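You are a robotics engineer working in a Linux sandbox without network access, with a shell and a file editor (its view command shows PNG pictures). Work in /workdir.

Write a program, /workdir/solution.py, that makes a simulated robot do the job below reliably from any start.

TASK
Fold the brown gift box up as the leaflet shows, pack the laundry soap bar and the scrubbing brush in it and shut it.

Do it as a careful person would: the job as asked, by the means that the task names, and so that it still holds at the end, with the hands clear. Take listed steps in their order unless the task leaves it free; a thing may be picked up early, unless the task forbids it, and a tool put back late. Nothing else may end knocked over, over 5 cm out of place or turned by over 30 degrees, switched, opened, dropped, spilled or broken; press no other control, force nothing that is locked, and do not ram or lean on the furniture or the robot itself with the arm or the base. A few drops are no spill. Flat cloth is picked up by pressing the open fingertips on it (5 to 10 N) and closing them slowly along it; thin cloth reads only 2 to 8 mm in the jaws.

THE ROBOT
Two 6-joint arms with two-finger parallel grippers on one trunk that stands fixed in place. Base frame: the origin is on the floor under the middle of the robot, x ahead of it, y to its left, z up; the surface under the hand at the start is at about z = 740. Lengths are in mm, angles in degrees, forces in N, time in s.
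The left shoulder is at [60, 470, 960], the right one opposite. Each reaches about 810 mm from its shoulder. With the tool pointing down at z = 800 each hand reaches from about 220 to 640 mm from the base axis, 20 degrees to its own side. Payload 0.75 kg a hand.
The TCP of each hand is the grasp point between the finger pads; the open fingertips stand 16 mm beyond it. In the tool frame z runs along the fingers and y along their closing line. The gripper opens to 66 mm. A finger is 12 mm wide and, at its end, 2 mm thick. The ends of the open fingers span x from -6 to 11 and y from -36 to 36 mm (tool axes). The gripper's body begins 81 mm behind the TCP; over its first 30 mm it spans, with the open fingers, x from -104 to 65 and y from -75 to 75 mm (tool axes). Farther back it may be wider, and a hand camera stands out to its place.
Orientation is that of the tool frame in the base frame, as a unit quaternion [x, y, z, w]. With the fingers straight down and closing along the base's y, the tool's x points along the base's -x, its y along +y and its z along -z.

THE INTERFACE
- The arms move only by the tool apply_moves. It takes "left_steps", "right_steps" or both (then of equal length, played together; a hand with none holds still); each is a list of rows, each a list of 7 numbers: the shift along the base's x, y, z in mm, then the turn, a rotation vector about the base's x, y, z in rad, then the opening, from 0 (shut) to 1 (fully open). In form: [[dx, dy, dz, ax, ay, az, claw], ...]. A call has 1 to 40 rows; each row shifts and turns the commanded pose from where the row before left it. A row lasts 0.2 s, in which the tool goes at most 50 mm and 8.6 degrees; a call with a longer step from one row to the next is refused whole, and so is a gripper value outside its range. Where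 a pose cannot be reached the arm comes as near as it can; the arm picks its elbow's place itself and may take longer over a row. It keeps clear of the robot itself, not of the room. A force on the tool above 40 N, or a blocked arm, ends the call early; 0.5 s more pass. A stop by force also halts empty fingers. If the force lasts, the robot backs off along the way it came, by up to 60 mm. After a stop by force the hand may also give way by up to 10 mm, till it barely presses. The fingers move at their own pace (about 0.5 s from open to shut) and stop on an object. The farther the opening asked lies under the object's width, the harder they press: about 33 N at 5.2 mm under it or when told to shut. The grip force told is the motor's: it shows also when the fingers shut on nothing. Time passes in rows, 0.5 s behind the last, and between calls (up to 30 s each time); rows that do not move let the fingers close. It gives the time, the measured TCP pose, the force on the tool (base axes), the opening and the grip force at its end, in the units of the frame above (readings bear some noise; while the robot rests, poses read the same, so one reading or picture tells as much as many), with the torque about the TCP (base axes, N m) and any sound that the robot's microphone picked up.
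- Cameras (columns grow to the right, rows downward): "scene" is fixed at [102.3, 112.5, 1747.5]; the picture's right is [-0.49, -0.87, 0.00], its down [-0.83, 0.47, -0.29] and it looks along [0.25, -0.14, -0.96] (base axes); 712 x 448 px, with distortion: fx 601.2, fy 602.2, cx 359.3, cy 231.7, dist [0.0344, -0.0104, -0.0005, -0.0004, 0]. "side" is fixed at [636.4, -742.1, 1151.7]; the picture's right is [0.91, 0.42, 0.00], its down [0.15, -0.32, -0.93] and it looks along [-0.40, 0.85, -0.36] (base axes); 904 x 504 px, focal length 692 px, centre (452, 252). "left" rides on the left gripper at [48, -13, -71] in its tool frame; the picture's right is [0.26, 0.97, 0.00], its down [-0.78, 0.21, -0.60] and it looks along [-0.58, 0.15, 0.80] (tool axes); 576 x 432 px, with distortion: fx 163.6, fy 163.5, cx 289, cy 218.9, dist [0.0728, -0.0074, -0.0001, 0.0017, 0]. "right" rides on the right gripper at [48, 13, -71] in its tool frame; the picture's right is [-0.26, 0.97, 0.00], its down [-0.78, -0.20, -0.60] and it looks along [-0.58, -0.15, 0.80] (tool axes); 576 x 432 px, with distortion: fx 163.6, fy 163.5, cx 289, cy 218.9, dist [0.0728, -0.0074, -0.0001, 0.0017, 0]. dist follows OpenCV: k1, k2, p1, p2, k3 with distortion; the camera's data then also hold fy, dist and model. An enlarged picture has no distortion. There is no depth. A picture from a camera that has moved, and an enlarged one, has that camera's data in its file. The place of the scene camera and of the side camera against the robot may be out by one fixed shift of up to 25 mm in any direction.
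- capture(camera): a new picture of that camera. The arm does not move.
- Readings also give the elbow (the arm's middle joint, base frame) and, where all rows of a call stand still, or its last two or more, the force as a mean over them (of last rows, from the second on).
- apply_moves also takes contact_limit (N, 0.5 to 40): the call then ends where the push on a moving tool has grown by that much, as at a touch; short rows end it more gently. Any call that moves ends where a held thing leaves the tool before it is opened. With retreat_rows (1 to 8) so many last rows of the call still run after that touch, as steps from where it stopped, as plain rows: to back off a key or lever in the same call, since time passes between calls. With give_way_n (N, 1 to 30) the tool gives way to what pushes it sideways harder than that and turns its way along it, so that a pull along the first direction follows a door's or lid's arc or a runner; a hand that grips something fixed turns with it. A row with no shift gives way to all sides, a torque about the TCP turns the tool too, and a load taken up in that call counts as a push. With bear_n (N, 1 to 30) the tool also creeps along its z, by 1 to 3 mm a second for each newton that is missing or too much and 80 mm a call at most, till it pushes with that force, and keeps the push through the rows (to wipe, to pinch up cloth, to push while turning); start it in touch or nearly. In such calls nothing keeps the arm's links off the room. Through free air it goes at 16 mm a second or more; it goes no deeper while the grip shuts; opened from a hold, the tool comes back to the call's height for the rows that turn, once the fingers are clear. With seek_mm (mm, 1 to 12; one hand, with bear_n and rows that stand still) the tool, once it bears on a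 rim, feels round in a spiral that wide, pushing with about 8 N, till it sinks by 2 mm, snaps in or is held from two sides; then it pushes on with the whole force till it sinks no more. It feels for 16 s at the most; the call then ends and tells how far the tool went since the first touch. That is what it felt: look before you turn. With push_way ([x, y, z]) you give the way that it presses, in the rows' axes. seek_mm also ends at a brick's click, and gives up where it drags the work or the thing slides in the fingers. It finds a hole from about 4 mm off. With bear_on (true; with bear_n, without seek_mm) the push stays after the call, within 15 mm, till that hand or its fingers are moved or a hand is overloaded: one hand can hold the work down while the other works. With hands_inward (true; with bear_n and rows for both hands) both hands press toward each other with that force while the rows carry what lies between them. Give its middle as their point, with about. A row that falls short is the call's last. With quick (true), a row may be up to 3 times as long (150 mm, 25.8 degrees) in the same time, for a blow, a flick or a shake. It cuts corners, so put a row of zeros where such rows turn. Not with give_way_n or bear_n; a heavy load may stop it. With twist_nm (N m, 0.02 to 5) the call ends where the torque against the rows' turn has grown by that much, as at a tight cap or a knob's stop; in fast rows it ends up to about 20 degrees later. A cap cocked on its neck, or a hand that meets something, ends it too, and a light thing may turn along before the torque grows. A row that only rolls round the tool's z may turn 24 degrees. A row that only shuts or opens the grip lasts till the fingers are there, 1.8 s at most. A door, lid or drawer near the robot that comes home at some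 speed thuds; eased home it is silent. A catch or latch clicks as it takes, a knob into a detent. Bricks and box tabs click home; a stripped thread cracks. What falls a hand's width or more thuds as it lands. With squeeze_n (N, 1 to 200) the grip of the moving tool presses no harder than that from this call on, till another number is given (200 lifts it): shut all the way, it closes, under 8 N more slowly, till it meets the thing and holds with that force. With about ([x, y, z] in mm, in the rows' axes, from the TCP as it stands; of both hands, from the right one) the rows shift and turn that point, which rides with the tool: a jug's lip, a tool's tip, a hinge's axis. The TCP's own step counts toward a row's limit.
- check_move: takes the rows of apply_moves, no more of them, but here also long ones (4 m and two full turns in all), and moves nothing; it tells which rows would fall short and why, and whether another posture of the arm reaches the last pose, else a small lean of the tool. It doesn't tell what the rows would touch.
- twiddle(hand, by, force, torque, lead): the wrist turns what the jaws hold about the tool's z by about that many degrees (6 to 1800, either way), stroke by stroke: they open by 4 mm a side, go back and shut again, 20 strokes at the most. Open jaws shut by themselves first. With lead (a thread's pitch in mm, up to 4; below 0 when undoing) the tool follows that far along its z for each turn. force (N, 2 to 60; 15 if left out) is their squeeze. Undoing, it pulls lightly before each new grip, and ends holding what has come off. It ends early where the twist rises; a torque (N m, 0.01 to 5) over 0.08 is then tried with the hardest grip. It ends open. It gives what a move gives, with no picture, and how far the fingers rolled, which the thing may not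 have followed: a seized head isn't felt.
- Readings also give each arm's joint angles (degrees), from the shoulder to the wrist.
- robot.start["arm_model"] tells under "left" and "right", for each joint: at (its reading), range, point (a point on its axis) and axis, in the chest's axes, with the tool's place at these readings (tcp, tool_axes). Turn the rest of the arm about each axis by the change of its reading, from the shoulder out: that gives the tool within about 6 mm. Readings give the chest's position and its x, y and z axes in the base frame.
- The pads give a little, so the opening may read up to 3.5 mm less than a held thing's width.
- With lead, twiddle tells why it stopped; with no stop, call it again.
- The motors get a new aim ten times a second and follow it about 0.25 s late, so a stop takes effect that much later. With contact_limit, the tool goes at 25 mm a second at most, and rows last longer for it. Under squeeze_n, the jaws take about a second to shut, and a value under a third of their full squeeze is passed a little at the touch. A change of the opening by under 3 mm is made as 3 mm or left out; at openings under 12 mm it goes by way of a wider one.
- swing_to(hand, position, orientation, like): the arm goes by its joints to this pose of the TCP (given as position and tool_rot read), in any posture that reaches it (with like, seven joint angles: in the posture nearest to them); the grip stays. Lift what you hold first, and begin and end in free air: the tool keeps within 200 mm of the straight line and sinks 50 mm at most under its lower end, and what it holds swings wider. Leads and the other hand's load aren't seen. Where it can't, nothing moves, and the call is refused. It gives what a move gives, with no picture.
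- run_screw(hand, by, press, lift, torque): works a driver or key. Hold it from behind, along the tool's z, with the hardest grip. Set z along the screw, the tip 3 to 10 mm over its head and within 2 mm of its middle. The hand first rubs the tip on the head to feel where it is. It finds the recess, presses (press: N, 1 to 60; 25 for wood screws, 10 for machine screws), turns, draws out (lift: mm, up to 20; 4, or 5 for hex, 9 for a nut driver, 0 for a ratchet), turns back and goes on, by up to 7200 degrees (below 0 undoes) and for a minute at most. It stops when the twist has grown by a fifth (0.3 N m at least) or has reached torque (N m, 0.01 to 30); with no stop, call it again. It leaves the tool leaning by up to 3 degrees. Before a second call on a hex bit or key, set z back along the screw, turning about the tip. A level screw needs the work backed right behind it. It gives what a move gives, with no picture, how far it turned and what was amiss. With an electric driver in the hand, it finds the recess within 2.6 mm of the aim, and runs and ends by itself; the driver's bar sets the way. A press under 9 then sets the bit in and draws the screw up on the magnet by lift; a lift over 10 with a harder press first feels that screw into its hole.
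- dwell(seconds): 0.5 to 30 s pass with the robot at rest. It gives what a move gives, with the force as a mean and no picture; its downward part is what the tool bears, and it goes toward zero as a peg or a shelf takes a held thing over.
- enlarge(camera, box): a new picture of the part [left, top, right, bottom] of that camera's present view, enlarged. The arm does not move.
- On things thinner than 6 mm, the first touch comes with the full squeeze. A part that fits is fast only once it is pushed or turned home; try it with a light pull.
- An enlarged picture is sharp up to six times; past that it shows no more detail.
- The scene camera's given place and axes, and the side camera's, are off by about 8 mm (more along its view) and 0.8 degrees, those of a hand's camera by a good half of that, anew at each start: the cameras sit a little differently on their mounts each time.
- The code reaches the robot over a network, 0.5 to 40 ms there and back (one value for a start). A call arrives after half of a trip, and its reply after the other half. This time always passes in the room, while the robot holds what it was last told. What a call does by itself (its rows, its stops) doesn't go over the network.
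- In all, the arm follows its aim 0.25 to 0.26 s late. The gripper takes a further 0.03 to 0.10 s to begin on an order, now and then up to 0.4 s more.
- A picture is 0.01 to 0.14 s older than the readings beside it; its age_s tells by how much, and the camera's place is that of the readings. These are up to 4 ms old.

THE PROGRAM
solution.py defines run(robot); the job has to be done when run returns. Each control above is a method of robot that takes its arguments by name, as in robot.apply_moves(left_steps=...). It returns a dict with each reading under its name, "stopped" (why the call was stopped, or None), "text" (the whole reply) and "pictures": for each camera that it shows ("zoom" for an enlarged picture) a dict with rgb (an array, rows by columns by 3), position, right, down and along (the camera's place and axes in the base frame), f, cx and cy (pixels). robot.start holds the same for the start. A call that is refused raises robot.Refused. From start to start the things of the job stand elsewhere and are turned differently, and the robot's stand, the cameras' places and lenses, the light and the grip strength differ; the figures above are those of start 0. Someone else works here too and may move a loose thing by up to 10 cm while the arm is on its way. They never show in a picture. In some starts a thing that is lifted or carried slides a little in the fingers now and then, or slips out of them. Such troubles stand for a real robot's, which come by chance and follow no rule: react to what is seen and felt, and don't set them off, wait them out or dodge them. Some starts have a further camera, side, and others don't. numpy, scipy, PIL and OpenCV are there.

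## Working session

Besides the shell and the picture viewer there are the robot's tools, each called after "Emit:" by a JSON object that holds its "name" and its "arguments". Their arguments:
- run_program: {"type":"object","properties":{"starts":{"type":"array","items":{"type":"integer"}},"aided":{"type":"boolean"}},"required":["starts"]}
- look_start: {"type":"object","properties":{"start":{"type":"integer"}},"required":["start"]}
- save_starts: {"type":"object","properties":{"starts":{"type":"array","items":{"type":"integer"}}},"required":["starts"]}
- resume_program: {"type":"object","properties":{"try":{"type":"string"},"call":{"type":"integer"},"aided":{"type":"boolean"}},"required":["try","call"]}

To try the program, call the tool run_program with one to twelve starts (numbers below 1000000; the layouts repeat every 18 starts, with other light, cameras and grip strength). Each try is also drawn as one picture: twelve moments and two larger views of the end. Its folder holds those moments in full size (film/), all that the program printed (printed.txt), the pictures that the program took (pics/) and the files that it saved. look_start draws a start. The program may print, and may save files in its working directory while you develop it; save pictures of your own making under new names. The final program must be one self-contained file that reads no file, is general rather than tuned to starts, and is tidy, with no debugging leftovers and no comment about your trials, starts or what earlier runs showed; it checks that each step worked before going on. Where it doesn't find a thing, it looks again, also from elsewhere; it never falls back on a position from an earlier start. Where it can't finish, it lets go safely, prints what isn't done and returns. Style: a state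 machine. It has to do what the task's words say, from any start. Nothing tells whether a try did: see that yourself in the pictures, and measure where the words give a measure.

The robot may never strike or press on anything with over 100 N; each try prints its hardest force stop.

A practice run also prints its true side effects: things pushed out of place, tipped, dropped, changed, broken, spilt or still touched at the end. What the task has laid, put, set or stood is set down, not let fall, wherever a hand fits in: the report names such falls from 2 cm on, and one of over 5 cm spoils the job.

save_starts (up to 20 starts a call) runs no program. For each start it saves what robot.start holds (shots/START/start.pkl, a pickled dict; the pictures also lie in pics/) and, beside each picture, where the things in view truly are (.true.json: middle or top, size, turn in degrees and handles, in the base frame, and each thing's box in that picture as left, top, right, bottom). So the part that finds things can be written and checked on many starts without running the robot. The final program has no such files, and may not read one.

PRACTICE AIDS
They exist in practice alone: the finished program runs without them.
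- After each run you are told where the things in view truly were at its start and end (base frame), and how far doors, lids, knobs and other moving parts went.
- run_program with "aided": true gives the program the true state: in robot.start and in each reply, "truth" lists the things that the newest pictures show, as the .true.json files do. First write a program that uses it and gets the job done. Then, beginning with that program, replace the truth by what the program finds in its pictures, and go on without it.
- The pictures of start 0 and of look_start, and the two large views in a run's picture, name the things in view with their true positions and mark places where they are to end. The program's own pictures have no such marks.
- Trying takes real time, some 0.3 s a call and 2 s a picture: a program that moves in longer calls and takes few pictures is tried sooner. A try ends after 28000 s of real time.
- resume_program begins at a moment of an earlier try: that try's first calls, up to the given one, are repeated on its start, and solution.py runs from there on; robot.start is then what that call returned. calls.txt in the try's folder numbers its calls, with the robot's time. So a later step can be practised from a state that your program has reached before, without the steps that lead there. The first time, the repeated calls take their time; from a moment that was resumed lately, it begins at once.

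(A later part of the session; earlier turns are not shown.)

```bash
cd /workdir && sed -n 420,764p src/m5_skills.py
```

```text
    def raising(self, start, bend):
        """The first stops when the inner wall is bent already. The fingertip keeps to the middle of its face."""
        for wall, clear, push in ((start, 14, 0), (start / 2 + 45, 0, 3), (90, 0, 4)):
            face = panel_frames(dict(zip(ROLL, (wall, bend / 3, bend * 2 / 3))))["inner wall"]
            yield *face((0, -172, -clear))[1:], 32, 46, push, -1

    def at(self, grip, y, z, lean, width):
        return tip_at(np.array([grip.offset, y, z]), self.hinge.facing(grip.finger, lean, grip.lean), width, -grip.finger)

    def anchor_cost(self, way, spots):
        return super().anchor_cost(way, spots) + 0.5 * (spots[:, 1] > 76)

    def pressers(self, hand, pinch, world, spare):
        """The ways in which the other hand can press on the ridge, with this much room to spare beside the pinch, cheapest first."""
        mine = arm_balls(hand, pinch.tcp + np.outer((0, 70), Z), np.array([pinch.rot] * 2), np.array([20, 60]))
        numbers, costs, balls = self.ridge.within_reach(OTHER[hand], world)
        gaps = arm_gap(mine, balls).min(1)
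        costs = costs + np.where(gaps > spare, crowding(np.maximum(gaps, 13)), np.inf)
        return [(costs[i], self.ridge.ways[numbers[i]]) for i in np.argsort(costs) if costs[i] < np.inf]

    def surcharge(self, hand, way, world):
        pressers = self.pressers(hand, self.at(way.style, -68, 12, 0, 20).seen_from(world.box), world, 30)
        return 0.5 + pressers[0][0] / 2 if pressers and pressers[0][0] < 3.5 else np.inf

    def roll(self, job, plan):
        rig, hand, grip, box = job.rig, plan.hand, plan.way.style, job.world.box
        rig.go(hand, plan.way.keys[1].seen_from(box), step=25)
        rig.settle(hand, within=3, tries=1)
        stops = ({hand: (self.at(grip, *row[:4]).seen_from(box), box.rot @ (0, *row[4:]))} for row in self.path[1:])
        rig.follow(stops, most=6, note=job.note)

    def pinch(self, job, plan):
        """Draws the inner wall in until it is upright, with the tabs over their slots."""
        rig, hand, box = job.rig, plan.hand, job.world.box
        rig.go(hand, rig.sprung(hand, self.at(plan.way.style, -69, 14, 0, 0).seen_from(box), box.rot @ (0, -4, 2)), step=12)
        widths = [np.inf] * 4
        for force in [(-7, 5), (-3, 2), (-11, 6)] + [(-4, 2), (-13, 7)] * 6:
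            rig.hold_force(hand, box.rot @ (0, *force), tries=1, within=0)
            widths.append(rig.pose(hand).width)
            job.note(f"pinch {rig.pose(hand).width:.1f}")
            if not 10 < widths[-1] < widths[-5] - 0.8:
                break
        if widths[-1] > 14:
            raise Trouble("the inner wall did not come upright")
        rig.hold_force(hand, -4 * Z, tries=1)
        job.expect(self.pinched)

    def press_ridge(self, job, plan):
        rig, other, world = job.rig, OTHER[plan.hand], job.world
        self.unpin(job, plan)
        for _, press in self.pressers(plan.hand, rig.pose(plan.hand), world, 5)[:60:3]:
            route = find_route(rig, world, {other: press.keys[0].seen_from(world.box)}, busy=plan.hand) or []
            poses = [pose for a, b in zip(route, route[1:]) for pose in joint_line(other, a[other], b[other], 9)]
            if route and rig.can_go(other, [*poses, press.keys[1].seen_from(world.box)]):
                go_along(rig, route)
                rig.settle(other, within=3, tries=1)
                return rig.press_on(other, press.keys[1].seen_from(job.glance(other, slid=3.0)), -self.PRESS * Z)
        raise Trouble("the other hand cannot get at the ridge")

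    def latch(self, job, plan):
        """Eases the pinch by degrees, so that the inner wall slides down before it can spring away from the slots."""
        rig, hand, other = job.rig, plan.hand, OTHER[plan.hand]
        job.note("pressed")
        for squeeze in (9, 6, 4):
            if "click" not in rig.heard:
                rig.go(hand, *[rig.aim[hand]] * 3, stuck=True, squeeze_n=squeeze)
                job.note(f"eased {rig.pose(hand).width:.1f} {rig.reply[hand + '_grasp_force']}")
            if "click" not in rig.heard:
                rock(job, other)
        here = rig.pose(hand)
        rig.go(hand, *[rig.aim[hand].opened(here.width + 5)] * 2, stuck=True, squeeze_n=200)
        rig.go(hand, here.opened(26))
        if "click" not in rig.heard:
            rock(job, other)

    def let_go(self, job, plan):
        """Opens wide, or else an inner wall that springs back would hook the box to the hand."""
        rig, finger, here = job.rig, plan.way.style.finger, job.rig.pose(plan.hand)
        wide = tip_at(here.tip(finger) + job.world.box.rot @ (0, -9, 3), here.rot, 30 if "click" in rig.heard else 62, finger)
        rig.go(plan.hand, wide, squeeze_n=200, step=16)
        rig.go(plan.hand, wide, wide.shifted(Z * 75), step=16)

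    def perform(self, job, plan):
        self.pin(job, plan, -Y * 3)
        self.roll(job, plan)
        try:
            for phase in (self.pinch, self.press_ridge, self.latch):
                phase(job, plan)
        finally:
            self.let_go(job, plan)
        self.unpin(job, plan)
        if "click" not in job.rig.heard:
            raise Trouble("the tabs did not click")


class RaiseBack(Step):
    """Takes a standing wing between the fingers, draws the lid and the back wall up by it, and leaves it leaning inward."""
    name = "back wall"
    touched = WINGS
    TOP, INWARD = 86.0, 10.0

    def __init__(self, angles, wings=WINGS):
        self.angles, self.start, ways = angles, np.clip(angles["back wall"], 0, self.TOP - 8), []
        self.release = max(46.0, self.start)
        self.result = {"back wall": max(27.0, self.start), "lid": angles["lid"], **{f"{wing} splayed": 0 for wing in wings}}
        turns, sides = np.linspace(self.start, self.TOP, 4), [PANELS[wing].out[0] for wing in wings]
        for side, finger, inward, first, last in itertools.product(sides, (1, -1), (-6, 2, 10), (-30, -10, 10, 30), (30, 36, 42)):
            grip = Grip(finger, side, turn(Y, -side * inward) @ tool_axes(-Z, X * finger), first, last)
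            keys = [self.at(grip, a, 34) for a in turns]
            cost = ((inward - 4) / 14) ** 2 + (first + 30) / 120 + (42 - last) / 30
            ways.append(Way(cost, [keys[0].shifted(turn(X, self.start / 2) @ Z * 65), *keys, self.clear(grip)], grip))
        stages = [self.stage(a) for a in turns]
        self.work = Choice(ways, enumerate(stages, 1), self.touched)
        packed = any(angles[name] for name in SIZES)
        spots = [RIDGE + X * x for x in (-55, -25, 0, 25, 55)] if packed else grid((-55, -30, 0, 30, 55), (-38, -12, 14))
        holds = anchor_ways(spots, (0, 12, 22, 32), rolls=30)
        self.anchors = Choice(holds, [(0, self.stage(self.release)), (1, stages[-1])], FRONT if packed else ())

    def stage(self, angle):
        """The lid's crease gives a little, so that the hand never pulls the boards straight."""
        return {**self.angles, "back wall": angle, "lid": self.angles["lid"] + 6 * (angle - self.start) / (self.TOP - self.start)}

    def at(self, grip, angle, width, inward=0.0):
        """The hand leans less than the wing turns; the wing pivots between the fingertips."""
        wing = panel_frames(self.stage(angle))[WINGS[int(grip.offset > 0)]]
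        rot = turn(X, np.interp(angle, (0, self.TOP), (grip.lean, grip.top))) @ grip.rot
        return tip_at(wing((grip.offset * 120, 190, BOARD / 2 + 2)) - X * grip.offset * inward, rot, width)

    def clear(self, grip):
        return self.at(grip, self.release, 30, self.INWARD).shifted((0, -25, 40))

    def anchor_cost(self, way, spots):
        return np.minimum((14 - spots[:, 1]) / 80, 0.65)

    def perform(self, job, plan):
        rig, hand, grip = job.rig, plan.hand, plan.way.style
        box = self.pin(job, plan, np.zeros(3))
        rig.go(hand, self.at(grip, self.start, 34).seen_from(box), step=25)
        rig.settle(hand, within=2, tries=1)
        rig.go(hand, *[rig.aim[hand].opened(0)] * 4)
        job.note(f"gripped {rig.pose(hand).width:.1f}")
        rig.go(hand, *(self.at(grip, a, 0).seen_from(box) for a in np.linspace(self.start, self.TOP, 10)[1:]), step=20)
        job.note(f"raised {rig.pose(hand).width:.1f}")
        lowering = np.linspace((self.TOP, 0), (self.release, self.INWARD), 5)[1:]
        rig.go(hand, *(self.at(grip, a, 0, inward).seen_from(box) for a, inward in lowering), step=20)
        job.note(f"lowered {rig.pose(hand).width:.1f}")
        here = rig.aim[hand].opened(30)
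        rig.go(hand, here, here, self.clear(grip).seen_from(box), step=20)
        self.unpin(job, plan)


SHUT_CORNERS = np.vstack([FINGER_CORNERS, FINGER_CORNERS * (1, -1, 1)])
SHUT_EDGES = np.vstack([FINGER_EDGES, FINGER_EDGES * (1, -1, 1)])


def slant(rot, toward):
    """By how much the flank of the shut fingers that faces `toward` leans back from the upright."""
    edges = SHUT_EDGES @ rot.T
    return np.degrees(np.arctan2(-edges @ toward, edges[:, 2])).min()


def corner_at(point, rot, toward):
    """The pose in which that corner of the shut fingertips which lies farthest `toward` is at a point."""
    corners = SHUT_CORNERS @ rot.T
    reach = corners @ toward
    return tip_at(point - corners[reach > reach.max() - 0.7].mean(0), rot)


class ShutLid(Step):
    """One hand pushes the lid over and bears on it. The other holds the box at first, and then turns the flap in.

    Only the flap's spring against the inner wall keeps the lid shut, so it is bent no further than it has to be.
    """
    name = "lid"
    touched = ["lid", "lid flap"]
    result = {"back wall": 90.0, "lid": 90.0, "lid flap": 90.0}
    CREASE = np.array([0.0, 76.5, 58.7])
    POISED, ENTERED = 153.0, 163.5  # directions of the lid
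    # The y and z of the tucking fingertips, their push along y and z, and the push on the lid along y and z.
    STROKE = [(-90, 82, 1.5, -0.5, -1, -2), (-80, 75, 3, -1, -3, -3), (-70, 72, 4, 0, -4, -4), (-61, 70, 5, 0, -5, -5)]

    def __init__(self, angles):
        self.angles, self.hinge, ways = angles, hinge_of("back wall"), []
        self.creased = angles["lid"] > 15
        self.unpinned = np.clip(92 + angles["lid"], 133, 143)
        self.start = min(angles["back wall"] + angles["lid"], self.unpinned - 5)
        self.upright = np.clip(92 + angles["lid"] if self.creased else 100 + 1.6 * max(0, angles["lid"]), self.start + 5, self.unpinned)
        turns = np.linspace(self.start, self.POISED, 5)[1:]
        overhang = max(edge_of(name, angles)[1] for name in self.touched)
        for offset, (lean, rot) in itertools.product((-36, -18, 0, 18, 36), tool_turns((15, 26, 34, 42), 30, 30)):
            on_flap = max(0, 95 - self.start - angles["lid flap"] - slant(rot, -Y)) * (not self.creased)
            if slant(rot, -Y) > max(33 - self.start, -10) and on_flap < 20:
                grip = Grip(0, offset, rot, slant(rot, -Y))
                outside = self.on_lid(grip, self.start)
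                outside = outside.shifted(Y * (24 + max(0, overhang - outside.tip()[1])))
                keys = [outside.shifted(Z * 60), outside, *(self.on_lid(grip, a) for a in turns)]
                cost = (lean / 55) ** 2 + abs(offset) / 90 + max(0, 42 - self.start - grip.lean) / 15 + on_flap / 12
                ways.append(Way(cost, keys, grip))
        self.work = Choice(ways, [(1, angles), *enumerate(map(self.stage, turns), 2)], self.touched)
        holds, least = [], 1 + 1.3 * (self.unpinned - 133)
        for x, (lean, rot) in itertools.product((-36, -18, 0, 18, 36), tool_turns((26, 32, 38, 44), 20, 30)):
            if least < slant(rot, Y) < least + 15:
                erect = turn(X, -slant(rot, Y)) @ rot
                waiting, tucking = (corner_at(np.array([x, y, z]), erect, Y) for y, z in ((-122, 105), self.STROKE[-1][:2]))
                holds.append(Way((lean / 55) ** 2, [waiting, corner_at(RIDGE + (x, -2, 0), rot, -Z), tucking], RIDGE + X * x))
        self.anchors = Choice(holds, [(0, self.stage(self.POISED)), (1, self.stage(self.unpinned))], FRONT)

    def stage(self, direction):
        """The creases when the lid points this way. The back wall comes upright before the lid bends much further."""
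        back = np.interp(direction, (self.start, self.upright), (self.angles["back wall"], 90))
        return {**self.angles, "back wall": back, "lid": direction - back}

    def on_lid(self, grip, direction):
        """At first the lid's edge rests on the flank of the fingers; then their tips bear on its face.

        A lid that is creased already is pushed low down at first, so that its wings do not come down behind the box.
        Once the box stands free the tips slip toward the crease, or else they would drag it along.
        """
        slope = max(90 - grip.lean, direction)
        edge = panel_frames(self.stage(direction))["lid"]((grip.offset, PANELS["lid flap"].at + BOARD / 2, 0))
        if self.creased:
            depth = np.interp(direction, (self.upright - 1, self.upright + 3, self.POISED), (115, 38, 50))
        else:
            depth = np.interp(direction, (self.unpinned - 3, self.POISED), (24, 50))
        return corner_at(edge - self.hinge.radial(slope) * depth, grip.rot, self.hinge.radial(slope + 90))

    def before_flap(self, hold, y, z):
        """The pose in which the tucking fingertips, with their flank upright, reach in to this y and z."""
        return hold.keys[2].shifted(np.array([0, y, z]) - (0, *self.STROKE[-1][:2]))

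    def anchor_cost(self, way, spots):
        return ((spots[:, 0] - way.style.offset) / 24) ** 2

    def direction(self, job, plan):
        """Where the lid points, as the fingers on it tell."""
        _, y, z = job.world.box.inverse()(job.rig.pose(plan.hand).tip()) - self.CREASE
        return np.degrees(np.arctan2(z, y)) % 360 + 2

    def bearing(self, job, direction):
        """The pose that takes the lid on from where it was poised to this direction."""
        poised, pose = self.poised
        box = job.world.box
        tip = self.CREASE + turn(self.hinge.axis, direction - poised) @ (box.inverse()(pose.tip()) - self.CREASE)
        return tip_at(box(tip - self.hinge.radial(direction) * 0.3 * max(0, direction - poised)), pose.rot)

    def swing_over(self, job, plan):
        rig, hand, other, grip = job.rig, plan.hand, OTHER[plan.hand], plan.way.style
        rig.go(other, plan.anchor.keys[1].shifted(Z * 40).seen_from(job.world.box))
        rig.press_on(other, plan.anchor.keys[1].seen_from(job.world.box), -14 * Z)
        box = job.glance(hand, slid=3.0)
        rig.go(hand, plan.way.keys[1].seen_from(box), step=25)
        rig.settle(hand, within=3, tries=1)
        directions = np.union1d(np.linspace(self.start, self.unpinned + 3, 14), (self.upright - 1, self.upright + 3))
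        rig.go(hand, *(self.on_lid(grip, a).seen_from(box) for a in directions), step=20)
        job.note("over")
        if rig.effort(hand) @ box.rot @ (0, -1, -1) > 12.5:
            self.jammed(job, plan)
        here = rig.pose(other).opened(0)
        rig.go(other, here, here.shifted(Z * 8), here.shifted(box.rot @ (0, -40, 30)), plan.anchor.keys[0].seen_from(box), step=14)
        rig.go(hand, *(self.on_lid(grip, a).seen_from(box) for a in np.linspace(self.unpinned + 3, self.POISED, 3)[1:]), step=8)
        job.note("down")

    def jammed(self, job, plan):
        """Lets the lid come up again. A wing that leans outward has come down on the side."""
        job.rig.go(plan.hand, *(self.on_lid(plan.way.style, a).seen_from(job.world.box) for a in (130, 120, 110, 100)), step=12)
        job.expect({f"{wing} splayed": 1 for wing in WINGS})
        raise Trouble("the wings do not go in")

    def poise(self, job, plan):
        rig, other = job.rig, OTHER[plan.hand]
        if self.direction(job, plan) < self.POISED - 12:
            self.jammed(job, plan)
        rig.settle(other, within=2, tries=1)
        job.expect({"back wall": 90.0}, doubt=1.5)
        job.expect({"lid": self.direction(job, plan) - 90}, doubt=3.0)
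        before, box = job.world.box, job.glance(other, slid=6.0)
        if np.linalg.norm(box.origin - before.origin) > 16:
            raise Trouble("the box has slid away from under the hand")
        self.poised = self.direction(job, plan), rig.pose(plan.hand)
        rig.go(other, self.before_flap(plan.anchor, -106, 94).seen_from(box), step=14)
        rig.settle(other, within=2, tries=1)
        job.note(f"poised {self.poised[0]:.0f}")

    def stops(self, job, plan):
        """The flap is turned in under the poised lid. Then the lid comes down, and a flap that sticks is turned further."""
        box, other = job.world.box, OTHER[plan.hand]

        def stop(direction, y, z, *push):
            return {other: (self.before_flap(plan.anchor, y, z).seen_from(box), box.rot @ (0, *push[:2])),
                    plan.hand: (self.bearing(job, direction), box.rot @ (0, *push[2:]))}

        yield from (stop(self.POISED, *row) for row in self.STROKE)
        y, z, *push = self.STROKE[-1]
        for _ in range(3):
            if self.reach(job, plan) < y - 2.5:
                yield stop(self.POISED, y, z, *push)
        further = 0.0
        for _ in range(8):
            if (before := self.direction(job, plan)) > self.ENTERED:
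                return
            goal = max(before, self.POISED - 2) + 3.5
            yield stop(goal, np.interp(goal, (161, 167), (y + further, y - 6)), z, *push)
            further = min(5.0, further + 2.5 * (self.direction(job, plan) < before + 1))

    def reach(self, job, plan):
        """The y to which the tucking fingertips have come."""
        pose = job.rig.pose(OTHER[plan.hand]).seen_from(job.world.box.inverse())
        return (pose.tip() + SHUT_CORNERS @ pose.rot.T)[:, 1].max()

    def tuck_flap(self, job, plan):
        rig, other = job.rig, OTHER[plan.hand]
        for _ in range(3):
            self.poise(job, plan)
            rig.follow(self.stops(job, plan), most=5, step=8, note=job.note)
            entered = self.direction(job, plan) > self.ENTERED - 1.5 and self.reach(job, plan) > -73
            if not entered:
                rig.go(plan.hand, self.bearing(job, self.POISED - 3), step=8)
            box = job.world.box
            rig.go(other, rig.pose(other).opened(0).shifted(box.rot @ (0, -14, 4)), plan.anchor.keys[0].seen_from(box), step=12)
            job.note("let go")
            if entered:
                return
        raise Trouble("the flap did not go in")

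    def press_home(self, job, plan):
        rig, hand = job.rig, plan.hand
        rig.follow(({hand: (self.bearing(job, a), -4 * Z)} for a in (173, 180)), most=3, step=8, note=job.note)
        for _ in range(5):
            if rig.effort(hand)[2] < -14:
                break
            rig.push(hand, -Z * 5)
            job.note("down")
        rig.lift_off(hand, HOVER - 20)

    def perform(self, job, plan):
        for phase in (self.swing_over, self.tuck_flap, self.press_home):
            phase(job, plan)


def lying(spots, angles):
    """Those spots that lie well within a panel that is flat on the table."""
    frames = panel_frames(angles)
    flat = [PANELS[name].outline for name, frame in frames.items() if frame.rot[2, 2] > cosd(4)]
    return [spot for spot in spots if any(cuboid_distance(spot[:2], o.min(0), o.max(0)) < -8 for o in flat)]
```

```bash
cd /workdir && cat src/m7_job.py src/m8_states.py
```

```text
# ---------------------------------------------------------------- what is still to be folded

def across_from(side):
    return grid(-PANELS[side].out[0] * np.array([20, 45, 70]), (-100, -50, 0, 50, 100))


def ears_of(side):
    return [ear for ear in EARS if PANELS[ear].parent == side]


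def short_of(angles, name, goal, kind):
    """Whether a crease needs a step of this kind. The goal is eased once the step has been repeated."""
    return angles[name] < goal - 2.5 * max(0, angles.get((kind, name), 0) - 1)


def side_steps(angles):
    steps = []
    for name in SIDES:
        if angles[name] < 5:
            steps.append(Nick(name, angles, (-40, 0, 40)))
        elif short_of(angles, name, 86, Fold) and max(angles[ear] for ear in ears_of(name)) < 30:
            steps.append(Fold(name, angles, (-50, 0, 50), across_from(name)))
    return steps


def ear_steps(angles):
    steps = []
    for side in SIDES:
        ears = [TuckEar(ear, angles) for ear in ears_of(side) if short_of(angles, ear, 80, TuckEar)]
        steps += ears or [StandSide(side, angles, across_from(side))] * short_of(angles, side, 83, StandSide)
    return steps


def front_steps(angles):
    if angles["tabs"]:
        return [] if angles.get("seated") else [SeatTabs(angles)]
    if angles["front wall"] > 30:
        leaning = [side for side in SIDES if short_of(angles, side, 83, StandSide)]
        return [StandSide(side, angles, across_from(side)) for side in leaning] or [RollOver(angles)]
    if edge_of("inner wall", angles)[2] > 6:
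        return [RaiseFront(angles)]
    return [Nick("inner wall", angles, (-15, 0, 15))]


def lid_edge_steps(angles):
    steps, angles = [], {**angles, "back wall": 0.0, "lid": 0.0}
    for name in (*WINGS, "lid flap"):
        out = PANELS[name].out
        offsets = np.array([210.0, 222.0, 235.0]) * out[0] if name in WINGS else (-40, 0, 40)
        if angles[name] < 5:
            steps.append(Nick(name, angles, offsets))
        elif name in WINGS and short_of(angles, name, 88, Fold):
            spots = grid(-out[0] * np.array([0, 25, 50, 72]), (185, 215, 245))
            steps.append(Fold(name, angles, offsets, spots, top=175.0, press=22.0))
        elif short_of(angles, name, 42, Fold):
            steps.append(Fold(name, angles, offsets, grid((-60, -30, 0, 30, 60), (192, 207, 222)), top=104.0, press=0.0))
    return steps


def back_steps(angles):
    slope = angles["back wall"] + angles["lid"]
    return [RaiseBack(angles)] if short_of({**angles, "back wall": slope}, "back wall", 17, RaiseBack) else []


def pack_steps(angles):
    return [Pack(name, angles) for name in SIZES if not angles[name]]


def lid_steps(angles):
    if angles["back wall"] + angles["lid"] > 170:
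        return []
    return [RaiseBack(angles, [wing]) for wing in WINGS if angles.get(f"{wing} splayed")] or back_steps(angles) or [ShutLid(angles)]


STAGES = [side_steps, ear_steps, front_steps, lid_edge_steps, back_steps, pack_steps, lid_steps]


def steps_ahead(stage, angles):
    """The steps that will be needed in this stage and the next ones, each with its weight in choosing a place."""
    ahead, stages = [], STAGES[STAGES.index(stage):]
    for weight, wanted in zip((1.0, 0.3, 0.3) if stage is back_steps else (1.0, 0.3), stages):
        while steps := wanted(angles):
            ahead += [(step, weight) for step in steps]
            for step in steps:
                angles = {**angles, **step.result}
    return ahead


def lookout(hand, target, distance):
    """A pose in which the hand's camera has a point on the table well in view, from the side of its own shoulder.

    The hand leans as much as it can without the wrist coming straight.
    """
    heading = (target - SHOULDER[hand]) * (1, 1, 0)
    most = np.degrees(np.arcsin(np.clip((np.linalg.norm(heading) - 215) / (distance + WRIST_TO_TCP), 0.1, 0.72)))
    for lean in np.arange(most, 0, -1.5):
        ahead = unit(heading) * sind(lean) - Z * cosd(lean)
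        tcp = target - ahead * distance
        tcp -= unit(heading) * max(0, np.linalg.norm((tcp - ahead * WRIST_TO_TCP - SHOULDER[hand])[:2]) - 500)
        pose = Pose(tcp, tool_axes(ahead, np.cross(Z, heading)), 0.0)
        if posture(hand, pose)[4] > 21:
            break
    return pose


def alike(one, other, shift, degrees):
    """Whether two places of a loose thing differ by less than this. Its ends are not told apart."""
    return np.linalg.norm(one.origin - other.origin) < shift and abs(one.rot[:, 0] @ other.rot[:, 0]) > cosd(degrees)


class Job:
    def __init__(self, robot):
        self.rig, self.sight = Rig(robot), Sight()
        self.world = self.scene = self.load = None
        self.doubtful, self.failed_looks = [], 0
        self.done = {"tabs": 0, **dict.fromkeys(SIZES, 0)}

    def view(self, source, picture=None, hidden=()):
        """A picture with the robot left out of it, and so are what it carries and the loose things named."""
        rig = self.rig
        view = View(source, picture or rig.picture(source), rig.reading(source) if source in HANDS else None)
        view.camera = self.sight.camera(view)
        balls = [arm_balls(hand, *vars(rig.pose(hand)).values()) for hand in HANDS]
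        things = {name: self.world.things[name] for name in hidden}
        if self.load:
            things[self.load.name] = self.load.frame(rig)
        blocks = [(frame, block(name).min(0) - 6, block(name).max(0) + 6) for name, frame in things.items()]
        view.mask(np.vstack(balls), np.tile(ARM_RADII, 2), [(Frame(np.eye(3), np.zeros(3)), *map(np.array, PLATFORM)), *blocks])
        return view

    def close_up(self):
        """An enlarged view of the box from the scene camera."""
        size = np.array(self.scene.maps.shape[1::-1])
        pixels = self.scene.project(self.world.box(np.vstack(slabs(self.world.angles))))
        half = max(np.ptp(pixels, axis=0) / size * 0.5 + 0.07)
        if half > 0.42:
            return self.view("scene")
        middle = np.clip((pixels.min(0) + pixels.max(0)) / 2, half * size, (1 - half) * size)
        return self.view("scene", self.rig.enlarged("scene", [*(middle - half * size), *(middle + half * size)]))

    def adopt(self):
        """Takes over what the sight has made of the last views."""
        self.done["tabs"] = int("click" in self.rig.heard)
        for name in ROLL if self.done["tabs"] else ():
            self.sight.assume_angle(name, 90.0, 0.5)
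        self.world = replace(self.world, box=self.sight.box, angles={**self.sight.angles, **self.done})
        for hand in HANDS:
            self.rig.recalibrate(self.sight.calibration(hand))

    def grounds(self, views):
        """The views laid onto the table, less the box and, where they are known, the leaflet and the floor."""
        world, grounds = self.world, [Ground(view) for view in views]
        for ground in grounds:
            ground.leave_out([world.box(corners) for corners in slabs(world.angles)])
            if world.edge:
                ground.leave_out([world.leaflet(LEAFLET)], 16)
                ground.known &= (ground.cells - world.edge.origin[:2]) @ world.edge.rot[:2, 0] > 0
        return grounds

    def see_room(self, views):
        """Finds the table's edge and the leaflet."""
        world, near = self.world, self.world.box.flat()
        world.edge = None
        grounds = self.grounds(views)
        world.edge, world.ends = find_table(grounds)
        world.leaflet = find_leaflet(grounds, world.edge, near)[1]

    def unpacked(self):
        return [name for name in SIZES if not self.done[name]]

    def missing(self):
        return [name for name in self.unpacked() if name not in self.world.things]

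    def see_things(self, views, names):
        """Looks for these loose things."""
        grounds, things = self.grounds(views) if names else [], self.world.things
        for ground in grounds:
            steep = np.linalg.norm(ground.cells - ground.eye[:2], axis=-1) < 1.8 * (ground.eye[2] - TABLE_Z)
            ground.known &= steep & (ground.cells[..., 0] > PLATFORM[1][0] + 15)
        for name in sorted(self.unpacked(), key=lambda name: name in names):
            fit, frame = find_thing(name, grounds, self.world.box.flat(), 700) if name in names else (0, None)
            if fit > 0.36:
                things[name] = frame
            for ground in grounds if name in things else ():
                ground.leave_out([things[name](block(name))], 4)

    def first_look(self):
        views = [self.view(source, self.rig.robot.start["pictures"][source]) for source in ("scene", *HANDS)]
        for view in views[1:]:
            self.sight.see_fingers(view)
        self.sight.search_box(views, np.array([400.0, 0.0, 0.0]), 450, 180)
        self.sight.refine(views, rounds=9)
        self.scene, self.world = views[0], World(self.sight.box, None, None, {}, self.sight.angles)
        self.adopt()
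        self.see_room(views)
        self.see_things(views, SIZES)

    def look_round(self, target, distance):
        """Draws both hands back to where their cameras see a point. After a failure they look from elsewhere."""
        aside = 70 * turn(Z, 130 * self.failed_looks)[:, 0] * bool(self.failed_looks)
        travel(self.rig, self.world, {hand: lookout(hand, target + aside, distance + 50 * (self.failed_looks % 2)) for hand in HANDS})
        return [*map(self.view, HANDS)]

    def survey(self, wide=False):
        """Looks at the box with the hands' cameras and the scene camera, and returns the views."""
        world, wide = self.world, wide or self.failed_looks > 0
        doubtful = [name for name in self.doubtful if not (name in ROLL and self.done["tabs"])]
        corners = [corners for name, corners in zip(PANELS, slabs(world.angles)) if name in doubtful or not doubtful]
        views = self.look_round(world.box(np.vstack(corners).mean(0) * (0.7, 0.7, 0)), 420 if wide else 300)
        views.insert(0, self.view("scene") if wide else self.close_up())
        self.failed_looks += 1
        self.sight.track(views, doubtful)
        self.doubtful, self.failed_looks = [], 0
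        self.adopt()
        self.see_things(views, self.missing())
        return views

    def look_for_missing(self):
        """Looks over one part of the table after another until no loose thing is missing."""
        for target in ((420, -280), (420, 280), (600, -100), (300, 0)):
            if self.missing():
                self.see_things([*self.look_round(np.array([*target, TABLE_Z]), 400), self.view("scene")], self.missing())

    def glance(self, hand, slid=1.0):
        """Makes sure from close by that the box is where it was, and learns how the hand stands to it."""
        sight, views = self.sight, [self.view(hand, hidden=self.world.things)]
        sight.loosen(slid)
        if not any(sight.try_refine(views, doubt=doubt) for doubt in (2.5, 6.5)):
            if not sight.try_refine([self.close_up(), self.view(OTHER[hand])], least=0.5):
                raise Trouble("the box is not where it was")
            any(sight.try_refine(views, doubt=doubt, least=least) for doubt, least in ((14, 0.5), (2.5, 0.2)))
        self.adopt()
        return self.world.box

    def expect(self, angles, doubt=6.0):
        for name, angle in angles.items():
            if name in CREASES:
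                self.sight.assume_angle(name, angle, doubt)
            else:
                self.done[name] = angle
        self.adopt()

    def expect_box(self, place, doubt):
        self.sight.assume(Sight.PART["box"], place, (doubt / 2, doubt / 2, doubt / 5))

    def doubt_crease(self, name):
        """Has the next survey measure a crease anew."""
        self.sight.assume_angle(name, self.world.angles[name], 6.0)
        self.doubtful.append(name)

    def spot(self, name, hand):
        """Looks at a loose thing from above it, and makes sure that it is still where it was."""
        things, grounds = self.world.things, self.grounds([self.view(hand)])
        before = things.pop(name)
        grounds[0].leave_out([frame(block(other)) for other, frame in things.items()], 4)
        fit, frame = find_thing(name, grounds, before.flat(), 130)
        if fit < 0.3:
            raise Trouble(f"the {name} is no longer there")
        things[name] = frame if frame.rot[:, 0] @ before.rot[:, 0] > 0 else frame @ Frame(turn(Z, 180), np.zeros(3))
        if not alike(frame, before, 20, 15):
            raise Trouble(f"the {name} has been moved")

    def make_sure_of(self, name, hand):
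        """A last look before the fingers come down round a loose thing."""
        ground, = self.grounds([self.view(hand)])
        core = self.world.things[name](block(name) * (0.75, 0.75, 1))
        cells = ground.known & (ground.cover([core], ground.SHAPE, ground.CORNER) > 0)
        self.note(f"sure {likeness_of(name, ground)[cells].sum() / (cells.sum() + 1):.2f} of {cells.sum()}")
        if likeness_of(name, ground)[cells].sum() < LEAST_LIKENESS[name] * cells.sum():
            del self.world.things[name]
            raise Trouble(f"the {name} has been moved")

    def parked(self, hand):
        return Pose(*arm_forward(hand, PARKED[hand])[:2], 0.0)

    def carry_out(self, step, plan):
        goals = step.approach(plan, self.world)
        travel(self.rig, self.world, {OTHER[plan.hand]: self.parked(OTHER[plan.hand]), **goals})
        self.rig.settle(*goals, within=3, tries=1)
        step.look(self, plan)
        self.doubtful = [name for name in step.result if name in CREASES]
        self.world.failed += tuple(goals.items())
        step.perform(self, plan)
        self.expect({**step.result, (type(step), step.name): self.done.get((type(step), step.name), 0) + 1})
        self.survey()
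        if step.worked(self.world.angles):
            self.world.failed = ()

    def withdraw(self):
        """Takes the load off the hands, and draws them back and up from whatever they touch. One that pins the box goes last."""
        rig = self.rig
        if self.load and self.load.is_held(rig):
            self.load.put_back(self)
        self.load = None
        for hand in sorted(HANDS, key=lambda hand: -rig.effort(hand)[2]):
            here = rig.pose(hand)
            if here.tcp[2] < TABLE_Z + 170:
                loose = here.opened(min(JAW, here.width + 14))
                back = loose.shifted(Z * 12 - here.rot[:, 2] * 30)
                rig.go(hand, loose, squeeze_n=200)
                rig.go(hand, drawn_in(hand, back), drawn_in(hand, back.shifted(Z * 70)), step=15)

    def move_box(self, goal):
        for _ in range(3):
            if move := plan_move(self.world, goal):
                self.carry_out(*move)
            off = self.world.box.flat() - goal
            if not move or np.hypot(*off[:2]) < 14 and abs(wrap(off[2])) < 5:
                return

    def clear_away(self, within):
        """Takes away one of the loose things that lie this near to the work. False if there is none that can be."""
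        near = [name for name, frame in self.world.things.items() if from_work(frame.origin) < within]
        for name in sorted(near, key=lambda name: not within_grasp(name, self.world)):
            if not within_grasp(name, self.world) and (move := plan_fetch(name, self.world)):
                self.carry_out(*move)
            if move := plan_park(name, self.world):
                self.carry_out(*move)
                return True
        return False

    def make_way(self, stage, steps):
        """Moves the box to where one of the steps can be done, or else a loose thing that is in the way."""
        later = steps_ahead(stage, self.world.angles)
        place = choose_place(self.world, steps, later, EASY)
        if place is None and stage is not pack_steps and self.clear_away(360):
            return
        if place is None and (place := choose_place(self.world, steps, later, BEARABLE - 0.2)) is None:
            self.world.failed = ()
            raise Trouble("no place on the table suits the next step")
        self.move_box(place)

    def advance(self, stage):
        """Does one step of a stage, or something that makes one possible. True once the stage is complete."""
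        steps = stage(self.world.angles)
        plans = [(plan, step) for step in steps if (plan := best_plan(step, self.world)) and plan.cost < BEARABLE]
        loose = [step.name for step in steps if isinstance(step, Pack)]
        if plans:
            plan, step = min(plans, key=lambda pair: pair[0].cost)
            self.carry_out(step, plan)
        elif loose and self.missing():
            raise Trouble(f"the {self.missing()[0]} is not to be seen")
        elif loose and not any(within_grasp(name, self.world) for name in loose):
            if not (move := plan_fetch(loose[0], self.world)):
                del self.world.things[loose[0]]
                raise Trouble(f"the {loose[0]} is out of reach")
            self.carry_out(*move)
        elif steps:
            self.make_way(stage, steps)
        return not steps


# ---------------------------------------------------------------- the state machine

class State(enum.Enum):
    LOOK = "find the box, the soap bar and the brush"
    CLEAR = "make room for the work"
    SIDES = "raise the sides"
    EARS = "turn the ears in"
    FRONT = "roll the front wall over the ears and lock its tabs"
    LID_EDGES = "fold the lid's wings and flap"
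    BACK = "raise the back wall"
    PACK = "pack the soap bar and the brush"
    SHUT = "shut the lid"
    CHECK = "see that the lid stays shut"
    DONE = "end"
    RECOVER = "draw the hands back and look again"
    GIVE_UP = "let go and tell what is not done"


AGENDA = list(State)[:list(State).index(State.DONE) + 1]
STAGE_OF = dict(zip(AGENDA[2:], STAGES))


class Machine:
    """Goes through the agenda. Each turn does one step and looks at its outcome; a trouble leads by way of RECOVER."""
    MOST_TURNS = 30
    MOST_TROUBLES = 10

    def __init__(self, job):
        self.job, self.state, self.task = job, State.LOOK, State.LOOK
        self.turns, self.troubles = collections.Counter(), collections.Counter()
        self.last_trouble = None

    def onward(self):
        return AGENDA[AGENDA.index(self.state) + 1]

    def look(self):
        if not self.job.world:
            self.job.first_look()
        views = self.job.survey(wide=True)
        self.job.see_room(views)
        self.job.see_things(views, SIZES)
        self.job.look_for_missing()
        return self.onward()

    def clear(self):
        return self.state if self.troubles[self.state] < 4 and self.job.clear_away(250) else self.onward()

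    def work(self):
        return self.onward() if self.job.advance(STAGE_OF[self.state]) else self.state

    def check(self):
        self.job.rig.wait(5)
        self.job.survey()
        return State.SHUT if lid_steps(self.job.world.angles) else self.onward()

    def recover(self):
        self.job.withdraw()
        self.job.survey()
        self.job.look_for_missing()
        return self.task

    def turn(self):
        """Handles the present state, and returns the next."""
        handlers = {State.LOOK: self.look, State.CLEAR: self.clear, State.CHECK: self.check, State.RECOVER: self.recover}
        if self.state is not State.RECOVER:
            self.task = self.state
        self.turns[self.task] += 1
        if self.turns[self.task] > self.MOST_TURNS or self.troubles[self.task] > self.MOST_TROUBLES:
            return State.GIVE_UP
        try:
            return handlers.get(self.state, self.work)()
        except (Trouble, ValueError, LookupError) as trouble:
            self.note_trouble(trouble)
            return State.RECOVER if self.job.world else State.LOOK

    def note_trouble(self, trouble):
        self.troubles[self.task] += 1
        self.last_trouble = trouble

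    def give_up(self):
        try:
            self.job.withdraw()
        except Trouble as trouble:
            print(f"The hands could not be drawn back: {trouble}")
        left = "; ".join(state.value for state in AGENDA[AGENDA.index(self.task):-1])
        print(f"Not done: {left}. Last trouble: {self.last_trouble or 'the steps had no effect'}")

    def run(self):
        while self.state not in (State.DONE, State.GIVE_UP):
            self.state = self.turn()
        if self.state is State.GIVE_UP:
            self.give_up()
        else:
            print("The box is folded, packed and shut.")


def run(robot):
    Machine(Job(robot)).run()
```

```bash
cd /workdir && cat src/m3_plan.py
```

```text
# ---------------------------------------------------------------- planning

SIZES = {"soap bar": np.array([105.0, 48.0, 28.0]), "brush": np.array([100.0, 44.0, 31.0])}
LEAFLET = np.array([(x, y, z) for x, z in ((0, 0), (90, 285)) for y in (-215, 215)], float)
LOW_JOINTS = np.array([-170.0, -95.0, 8.0, -160.0, 16.0, -162.0])
HIGH_JOINTS = np.array([170.0, 66.0, 165.0, 160.0, 120.0, 162.0])
LONGEST_STRETCH = 585.0
HOVER = 90.0
BODY_BERTH = 33.0  # the arms refuse to come nearer to the robot's body
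TRIFLING, EASY, BEARABLE = 1.2, 3.0, 4.0  # costs of plans
PARKED = {"left": np.array([12.0, -25.0, 115.0, 0.0, 80.0, 0.0]), "right": np.array([12.0, -25.0, 115.0, 0.0, 80.0, 0.0])}


@dataclass
class World:
    """What is known of the room. The x of `edge` and of `leaflet` points away from the robot."""
    box: Frame
    edge: Frame
    leaflet: Frame
    things: dict
    angles: dict
    ends: tuple = (-np.inf, np.inf)  # of the table, along the y of `edge`
    failed: tuple = ()  # hands and poses from which a step went wrong

    def distance(self, points, skip=(), berth=BODY_BERTH):
        """Distance from points to the robot's platform and trunk (less a berth), the leaflet and the loose things."""
        nearest = np.minimum(cuboid_distance(points, *PLATFORM), np.hypot(points[..., 0], points[..., 1]) - TRUNK_RADIUS) - berth
        local = self.leaflet.inverse()(points)
        nearest = np.minimum(nearest, np.maximum(0.3 * local[..., 2] - 0.95 * local[..., 0], abs(local[..., 1]) - 260))
        for name, frame in self.things.items():
            if name not in skip:
                size = SIZES[name]
                nearest = np.minimum(nearest, cuboid_distance(frame.inverse()(points), size * (-0.5, -0.5, 0),
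                                                              size * (0.5, 0.5, 1)))
        return nearest

    def room(self, points):
        """Distance from points to anything but the arms."""
        to_box = box_distance(self.box.inverse()(points), self.angles)
        return np.minimum(np.minimum(self.distance(points), to_box), points[..., 2] - TABLE_Z)


@dataclass
class Way:
    """One way in which a hand may do its part of a step, as key poses in the box frame."""
    cost: float
    keys: list
    style: object = None


class Choice:
    """Ways with equally many key poses, less those that would run into the table or the box."""

    def __init__(self, ways, stages, touched=()):
        tcp = np.array([[key.tcp for key in way.keys] for way in ways])
        rot = np.array([[key.rot for key in way.keys] for way in ways])
        width = np.array([[key.width for key in way.keys] for way in ways])
        balls = hand_balls(tcp, rot, width)
        fingers, body = balls[..., :FINGER_COUNT, :], balls[..., FINGER_COUNT:, :]
        room = (body[..., 2] - HAND_RADII[FINGER_COUNT:]).min((1, 2)) - 8
        for key, angles in stages:
            room = np.minimum(room, (box_distance(body[:, key], angles) - HAND_RADII[FINGER_COUNT:]).min(1) - 8)
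            room = np.minimum(room, (box_distance(fingers[:, key], angles, touched) - HAND_RADII[:FINGER_COUNT]).min(1))
        keep = np.flatnonzero(room > 0)
        self.ways = [ways[i] for i in keep]
        self.tcp, self.rot, self.width = tcp[keep], rot[keep], width[keep]
        self.cost = np.array([way.cost for way in self.ways]) + np.maximum(0, 1 - room[keep] / 6)

    def within_reach(self, hand, world, touched=()):
        """The numbers of the ways that this arm can go, with their costs and the arm's spheres."""
        tcp, rot = world.box(self.tcp), world.box.rot @ self.rot
        q, stretch, _, _ = arm_inverse(hand, tcp, rot)
        slack = np.minimum(q - LOW_JOINTS, HIGH_JOINTS - q).min((1, 2))
        stretch = stretch.max(1)
        smooth = abs(np.diff(q, axis=1)).max((1, 2)) < 120
        found = np.flatnonzero((slack > 0) & (stretch < LONGEST_STRETCH) & smooth)
        balls = arm_balls(hand, tcp[found], rot[found], self.width[found])
        room = (world.distance(balls, touched) - ARM_RADII).min((1, 2))
        cost = (self.cost[found] + np.maximum(0, 1 - slack[found] / 15) + np.maximum(0, stretch[found] - 545) / 40
                + np.maximum(0, 1 - room / 30))
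        for who, pose in world.failed:
            alike = (np.linalg.norm(tcp[found, 0] - pose.tcp, axis=1) < 12) & (abs(rot[found, 0] - pose.rot).max((1, 2)) < 0.12)
            cost += 0.7 * alike * (who == hand)
        free = room > 8
        return found[free], cost[free], balls[free]


@functools.cache
def tool_turns(leans, azimuths, rolls):
    """Orientations of the tool that point down, upright or leaning, each with its lean."""
    return [(lean, tool_axes(turn(Z, azimuth) @ (sind(lean), 0, -cosd(lean)), Y) @ turn(Z, roll))
            for lean in leans for azimuth in range(0, 360, azimuths if lean else 360) for roll in range(0, 360, rolls)]


def anchor_ways(spots, leans=(0, 15, 28, 40), azimuths=30, rolls=45):
    """Shut fingers that press on one of these spots."""
    return [Way((lean / 35) ** 2, [tip_at(spot + Z * (HOVER - 20), rot), tip_at(spot, rot)], spot)
            for spot in spots for lean, rot in tool_turns(leans, azimuths, rolls)]


@dataclass
class Plan:
    """Which hand works in which way, and how the other one holds the box meanwhile."""
    cost: float
    hand: str
    way: Way
    anchor: Way = None


def crowding(gaps):
    """What it costs that the arms come this near to each other."""
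    return np.where(gaps > 12, np.maximum(0, 45 - gaps) / 15, np.inf)


def best_plan(step, world, enough=0.0):
    """The cheapest plan for a step, or the first whose cost is low enough, or None."""
    best = None
    for hand in HANDS:
        numbers, costs, balls = step.work.within_reach(hand, world, step.touched)
        if len(numbers) and step.anchors:
            holds, hold_costs, hold_balls = step.anchors.within_reach(OTHER[hand], world, step.touched)
            spots = np.array([step.anchors.ways[i].style for i in holds]).reshape(-1, 3)
            hold_costs = hold_costs + np.where(world.edge.inverse()(world.box(spots))[:, 0] > 25, 0, np.inf)
        for i in np.argsort(costs)[:12]:
            way = step.work.ways[numbers[i]]
            bound = best.cost if best else 12.0
            if costs[i] >= bound or (cost := costs[i] + step.surcharge(hand, way, world)) >= bound:
                continue
            if not step.anchors:
                best = Plan(cost, hand, way)
                continue
            totals = cost + hold_costs + step.anchor_cost(way, spots)
            order = np.argsort(totals)
            for first in range(0, len(order), 60):
                some = order[first:first + 60]
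                if totals[some[0]] >= bound:
                    break
                hovering, *pressing = hold_balls[some].swapaxes(0, 1)
                gaps = [arm_gap(balls[i, [0, -1]], hovering), *(arm_gap(balls[i], key) for key in pressing)]
                paid = totals[some] + crowding(np.min(gaps, axis=0))
                if paid.min() < bound:
                    bound = paid.min()
                    best = Plan(bound, hand, way, step.anchors.ways[holds[some[paid.argmin()]]])
            if best and best.cost <= enough:
                return best
    return best


def plan_cost(step, world):
    plan = best_plan(step, world, enough=TRIFLING)
    return max(TRIFLING, plan.cost) if plan and plan.cost < BEARABLE else 2 * BEARABLE


def can_take(hand, pose):
    q, stretch, _, _ = arm_inverse(hand, pose.tcp, pose.rot)
    return stretch < 600 and (q > LOW_JOINTS - 2).all() and (q < HIGH_JOINTS + 2).all()


def drawn_in(hand, pose):
    """The pose, brought as much nearer to the shoulder as the arm needs."""
    beyond = arm_inverse(hand, pose.tcp, pose.rot)[1] - LONGEST_STRETCH - 10
    return pose.shifted(unit((SHOULDER[hand] - pose.tcp) * (1, 1, 0)) * 1.2 * max(0, beyond))


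def joint_line(hand, start, end, count):
    """Poses along a straight line between two sets of joint angles and openings."""
    return [posed(hand, q) for q in np.linspace(start, end, count)]


def find_route(rig, world, goals, busy=None, laden=None):
    """Postures through which the arms get to their goals without touching anything, or None.

    A hand without a goal comes back if it makes way; a busy one stays.
    """
    starts = {hand: rig.pose(hand) if hand == busy else rig.aim[hand] for hand in HANDS}
    goals, stops = {**starts, **goals}, {}
    for hand in HANDS:
        raised = [pose.shifted(Z * 110) for pose in (starts[hand], goals[hand])]
        stops[hand] = [posture(hand, starts[hand]), posture(hand, goals[hand]), np.append(PARKED[hand], goals[hand].width)]
        stops[hand] += [posture(hand, pose) for pose in raised if can_take(hand, pose)]
        if hand == busy:
            del stops[hand][2:]

    @functools.cache
    def sweep(hand, a, b):
        poses = joint_line(hand, stops[hand][a], stops[hand][b], 16)
        balls = np.array([arm_balls(hand, pose.tcp, pose.rot, pose.width) for pose in poses])
        room = (world.room(balls) - ARM_RADII).min(1)
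        if hand == laden:
            load = np.array([pose.tip() + np.outer((-32, 0, 32), pose.rot[:, 0]) for pose in poses])
            room = np.minimum(room, world.room(load).min(1) - 28)
        return balls, room

    def is_free(here, there):
        (left, left_room), (right, right_room) = (sweep(hand, a, b) for hand, a, b in zip(HANDS, here, there))
        between = np.array([arm_gap(one, other[None])[0] for one, other in zip(left, right)])
        return all(room.min() > min(30, *room[[0, -1]] - 4, *room[[0, -1]] * 0.6) and room[1:-1].min() > min(8, room[0] - 4)
                   for room in (left_room, right_room, between))

    def duration(here, there):
        return 15 + max(abs(stops[hand][a] - stops[hand][b])[:6].max() for hand, a, b in zip(HANDS, here, there))

    pairs = list(itertools.product(*(range(len(stops[hand])) for hand in HANDS)))
    queue, reached = [(0.0, [(0, 0)])], set()
    while queue:
        time, route = heapq.heappop(queue)
        if route[-1] in reached or (len(route) > 1 and not is_free(*route[-2:])):
            continue
        if route[-1] == (1, 1):
            return [{hand: stops[hand][i] for hand, i in zip(HANDS, pair) if hand != busy} for pair in route]
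        reached.add(route[-1])
        for pair in pairs:
            heapq.heappush(queue, (time + duration(route[-1], pair), route + [pair]))
    return None


def go_along(rig, route, step=49.0):
    paths = {hand: [] for hand in route[0]}
    for here, there in zip(route, route[1:]):
        count = 1
        for hand in paths:
            poses = joint_line(hand, here[hand], there[hand], 9)
            for a, b in zip(poses, poses[1:]):
                spin = np.degrees(np.linalg.norm(to_rotvec(b.rot @ a.rot.T)))
                count = max(count, 8 * np.linalg.norm(b.tcp - a.tcp) / 42, 8 * spin / 7.8)
        for hand in paths:
            paths[hand] += joint_line(hand, here[hand], there[hand], int(count) + 2)[1:]
    rig.move(paths, step=step, angle=8.5)


def travel(rig, world, goals, laden=None):
    """Takes the hands through free air to their goals."""
    if not (route := find_route(rig, world, goals, laden=laden)):
        raise Trouble("no free way for the arms")
    go_along(rig, route, 25.0 if laden else 49.0)
```

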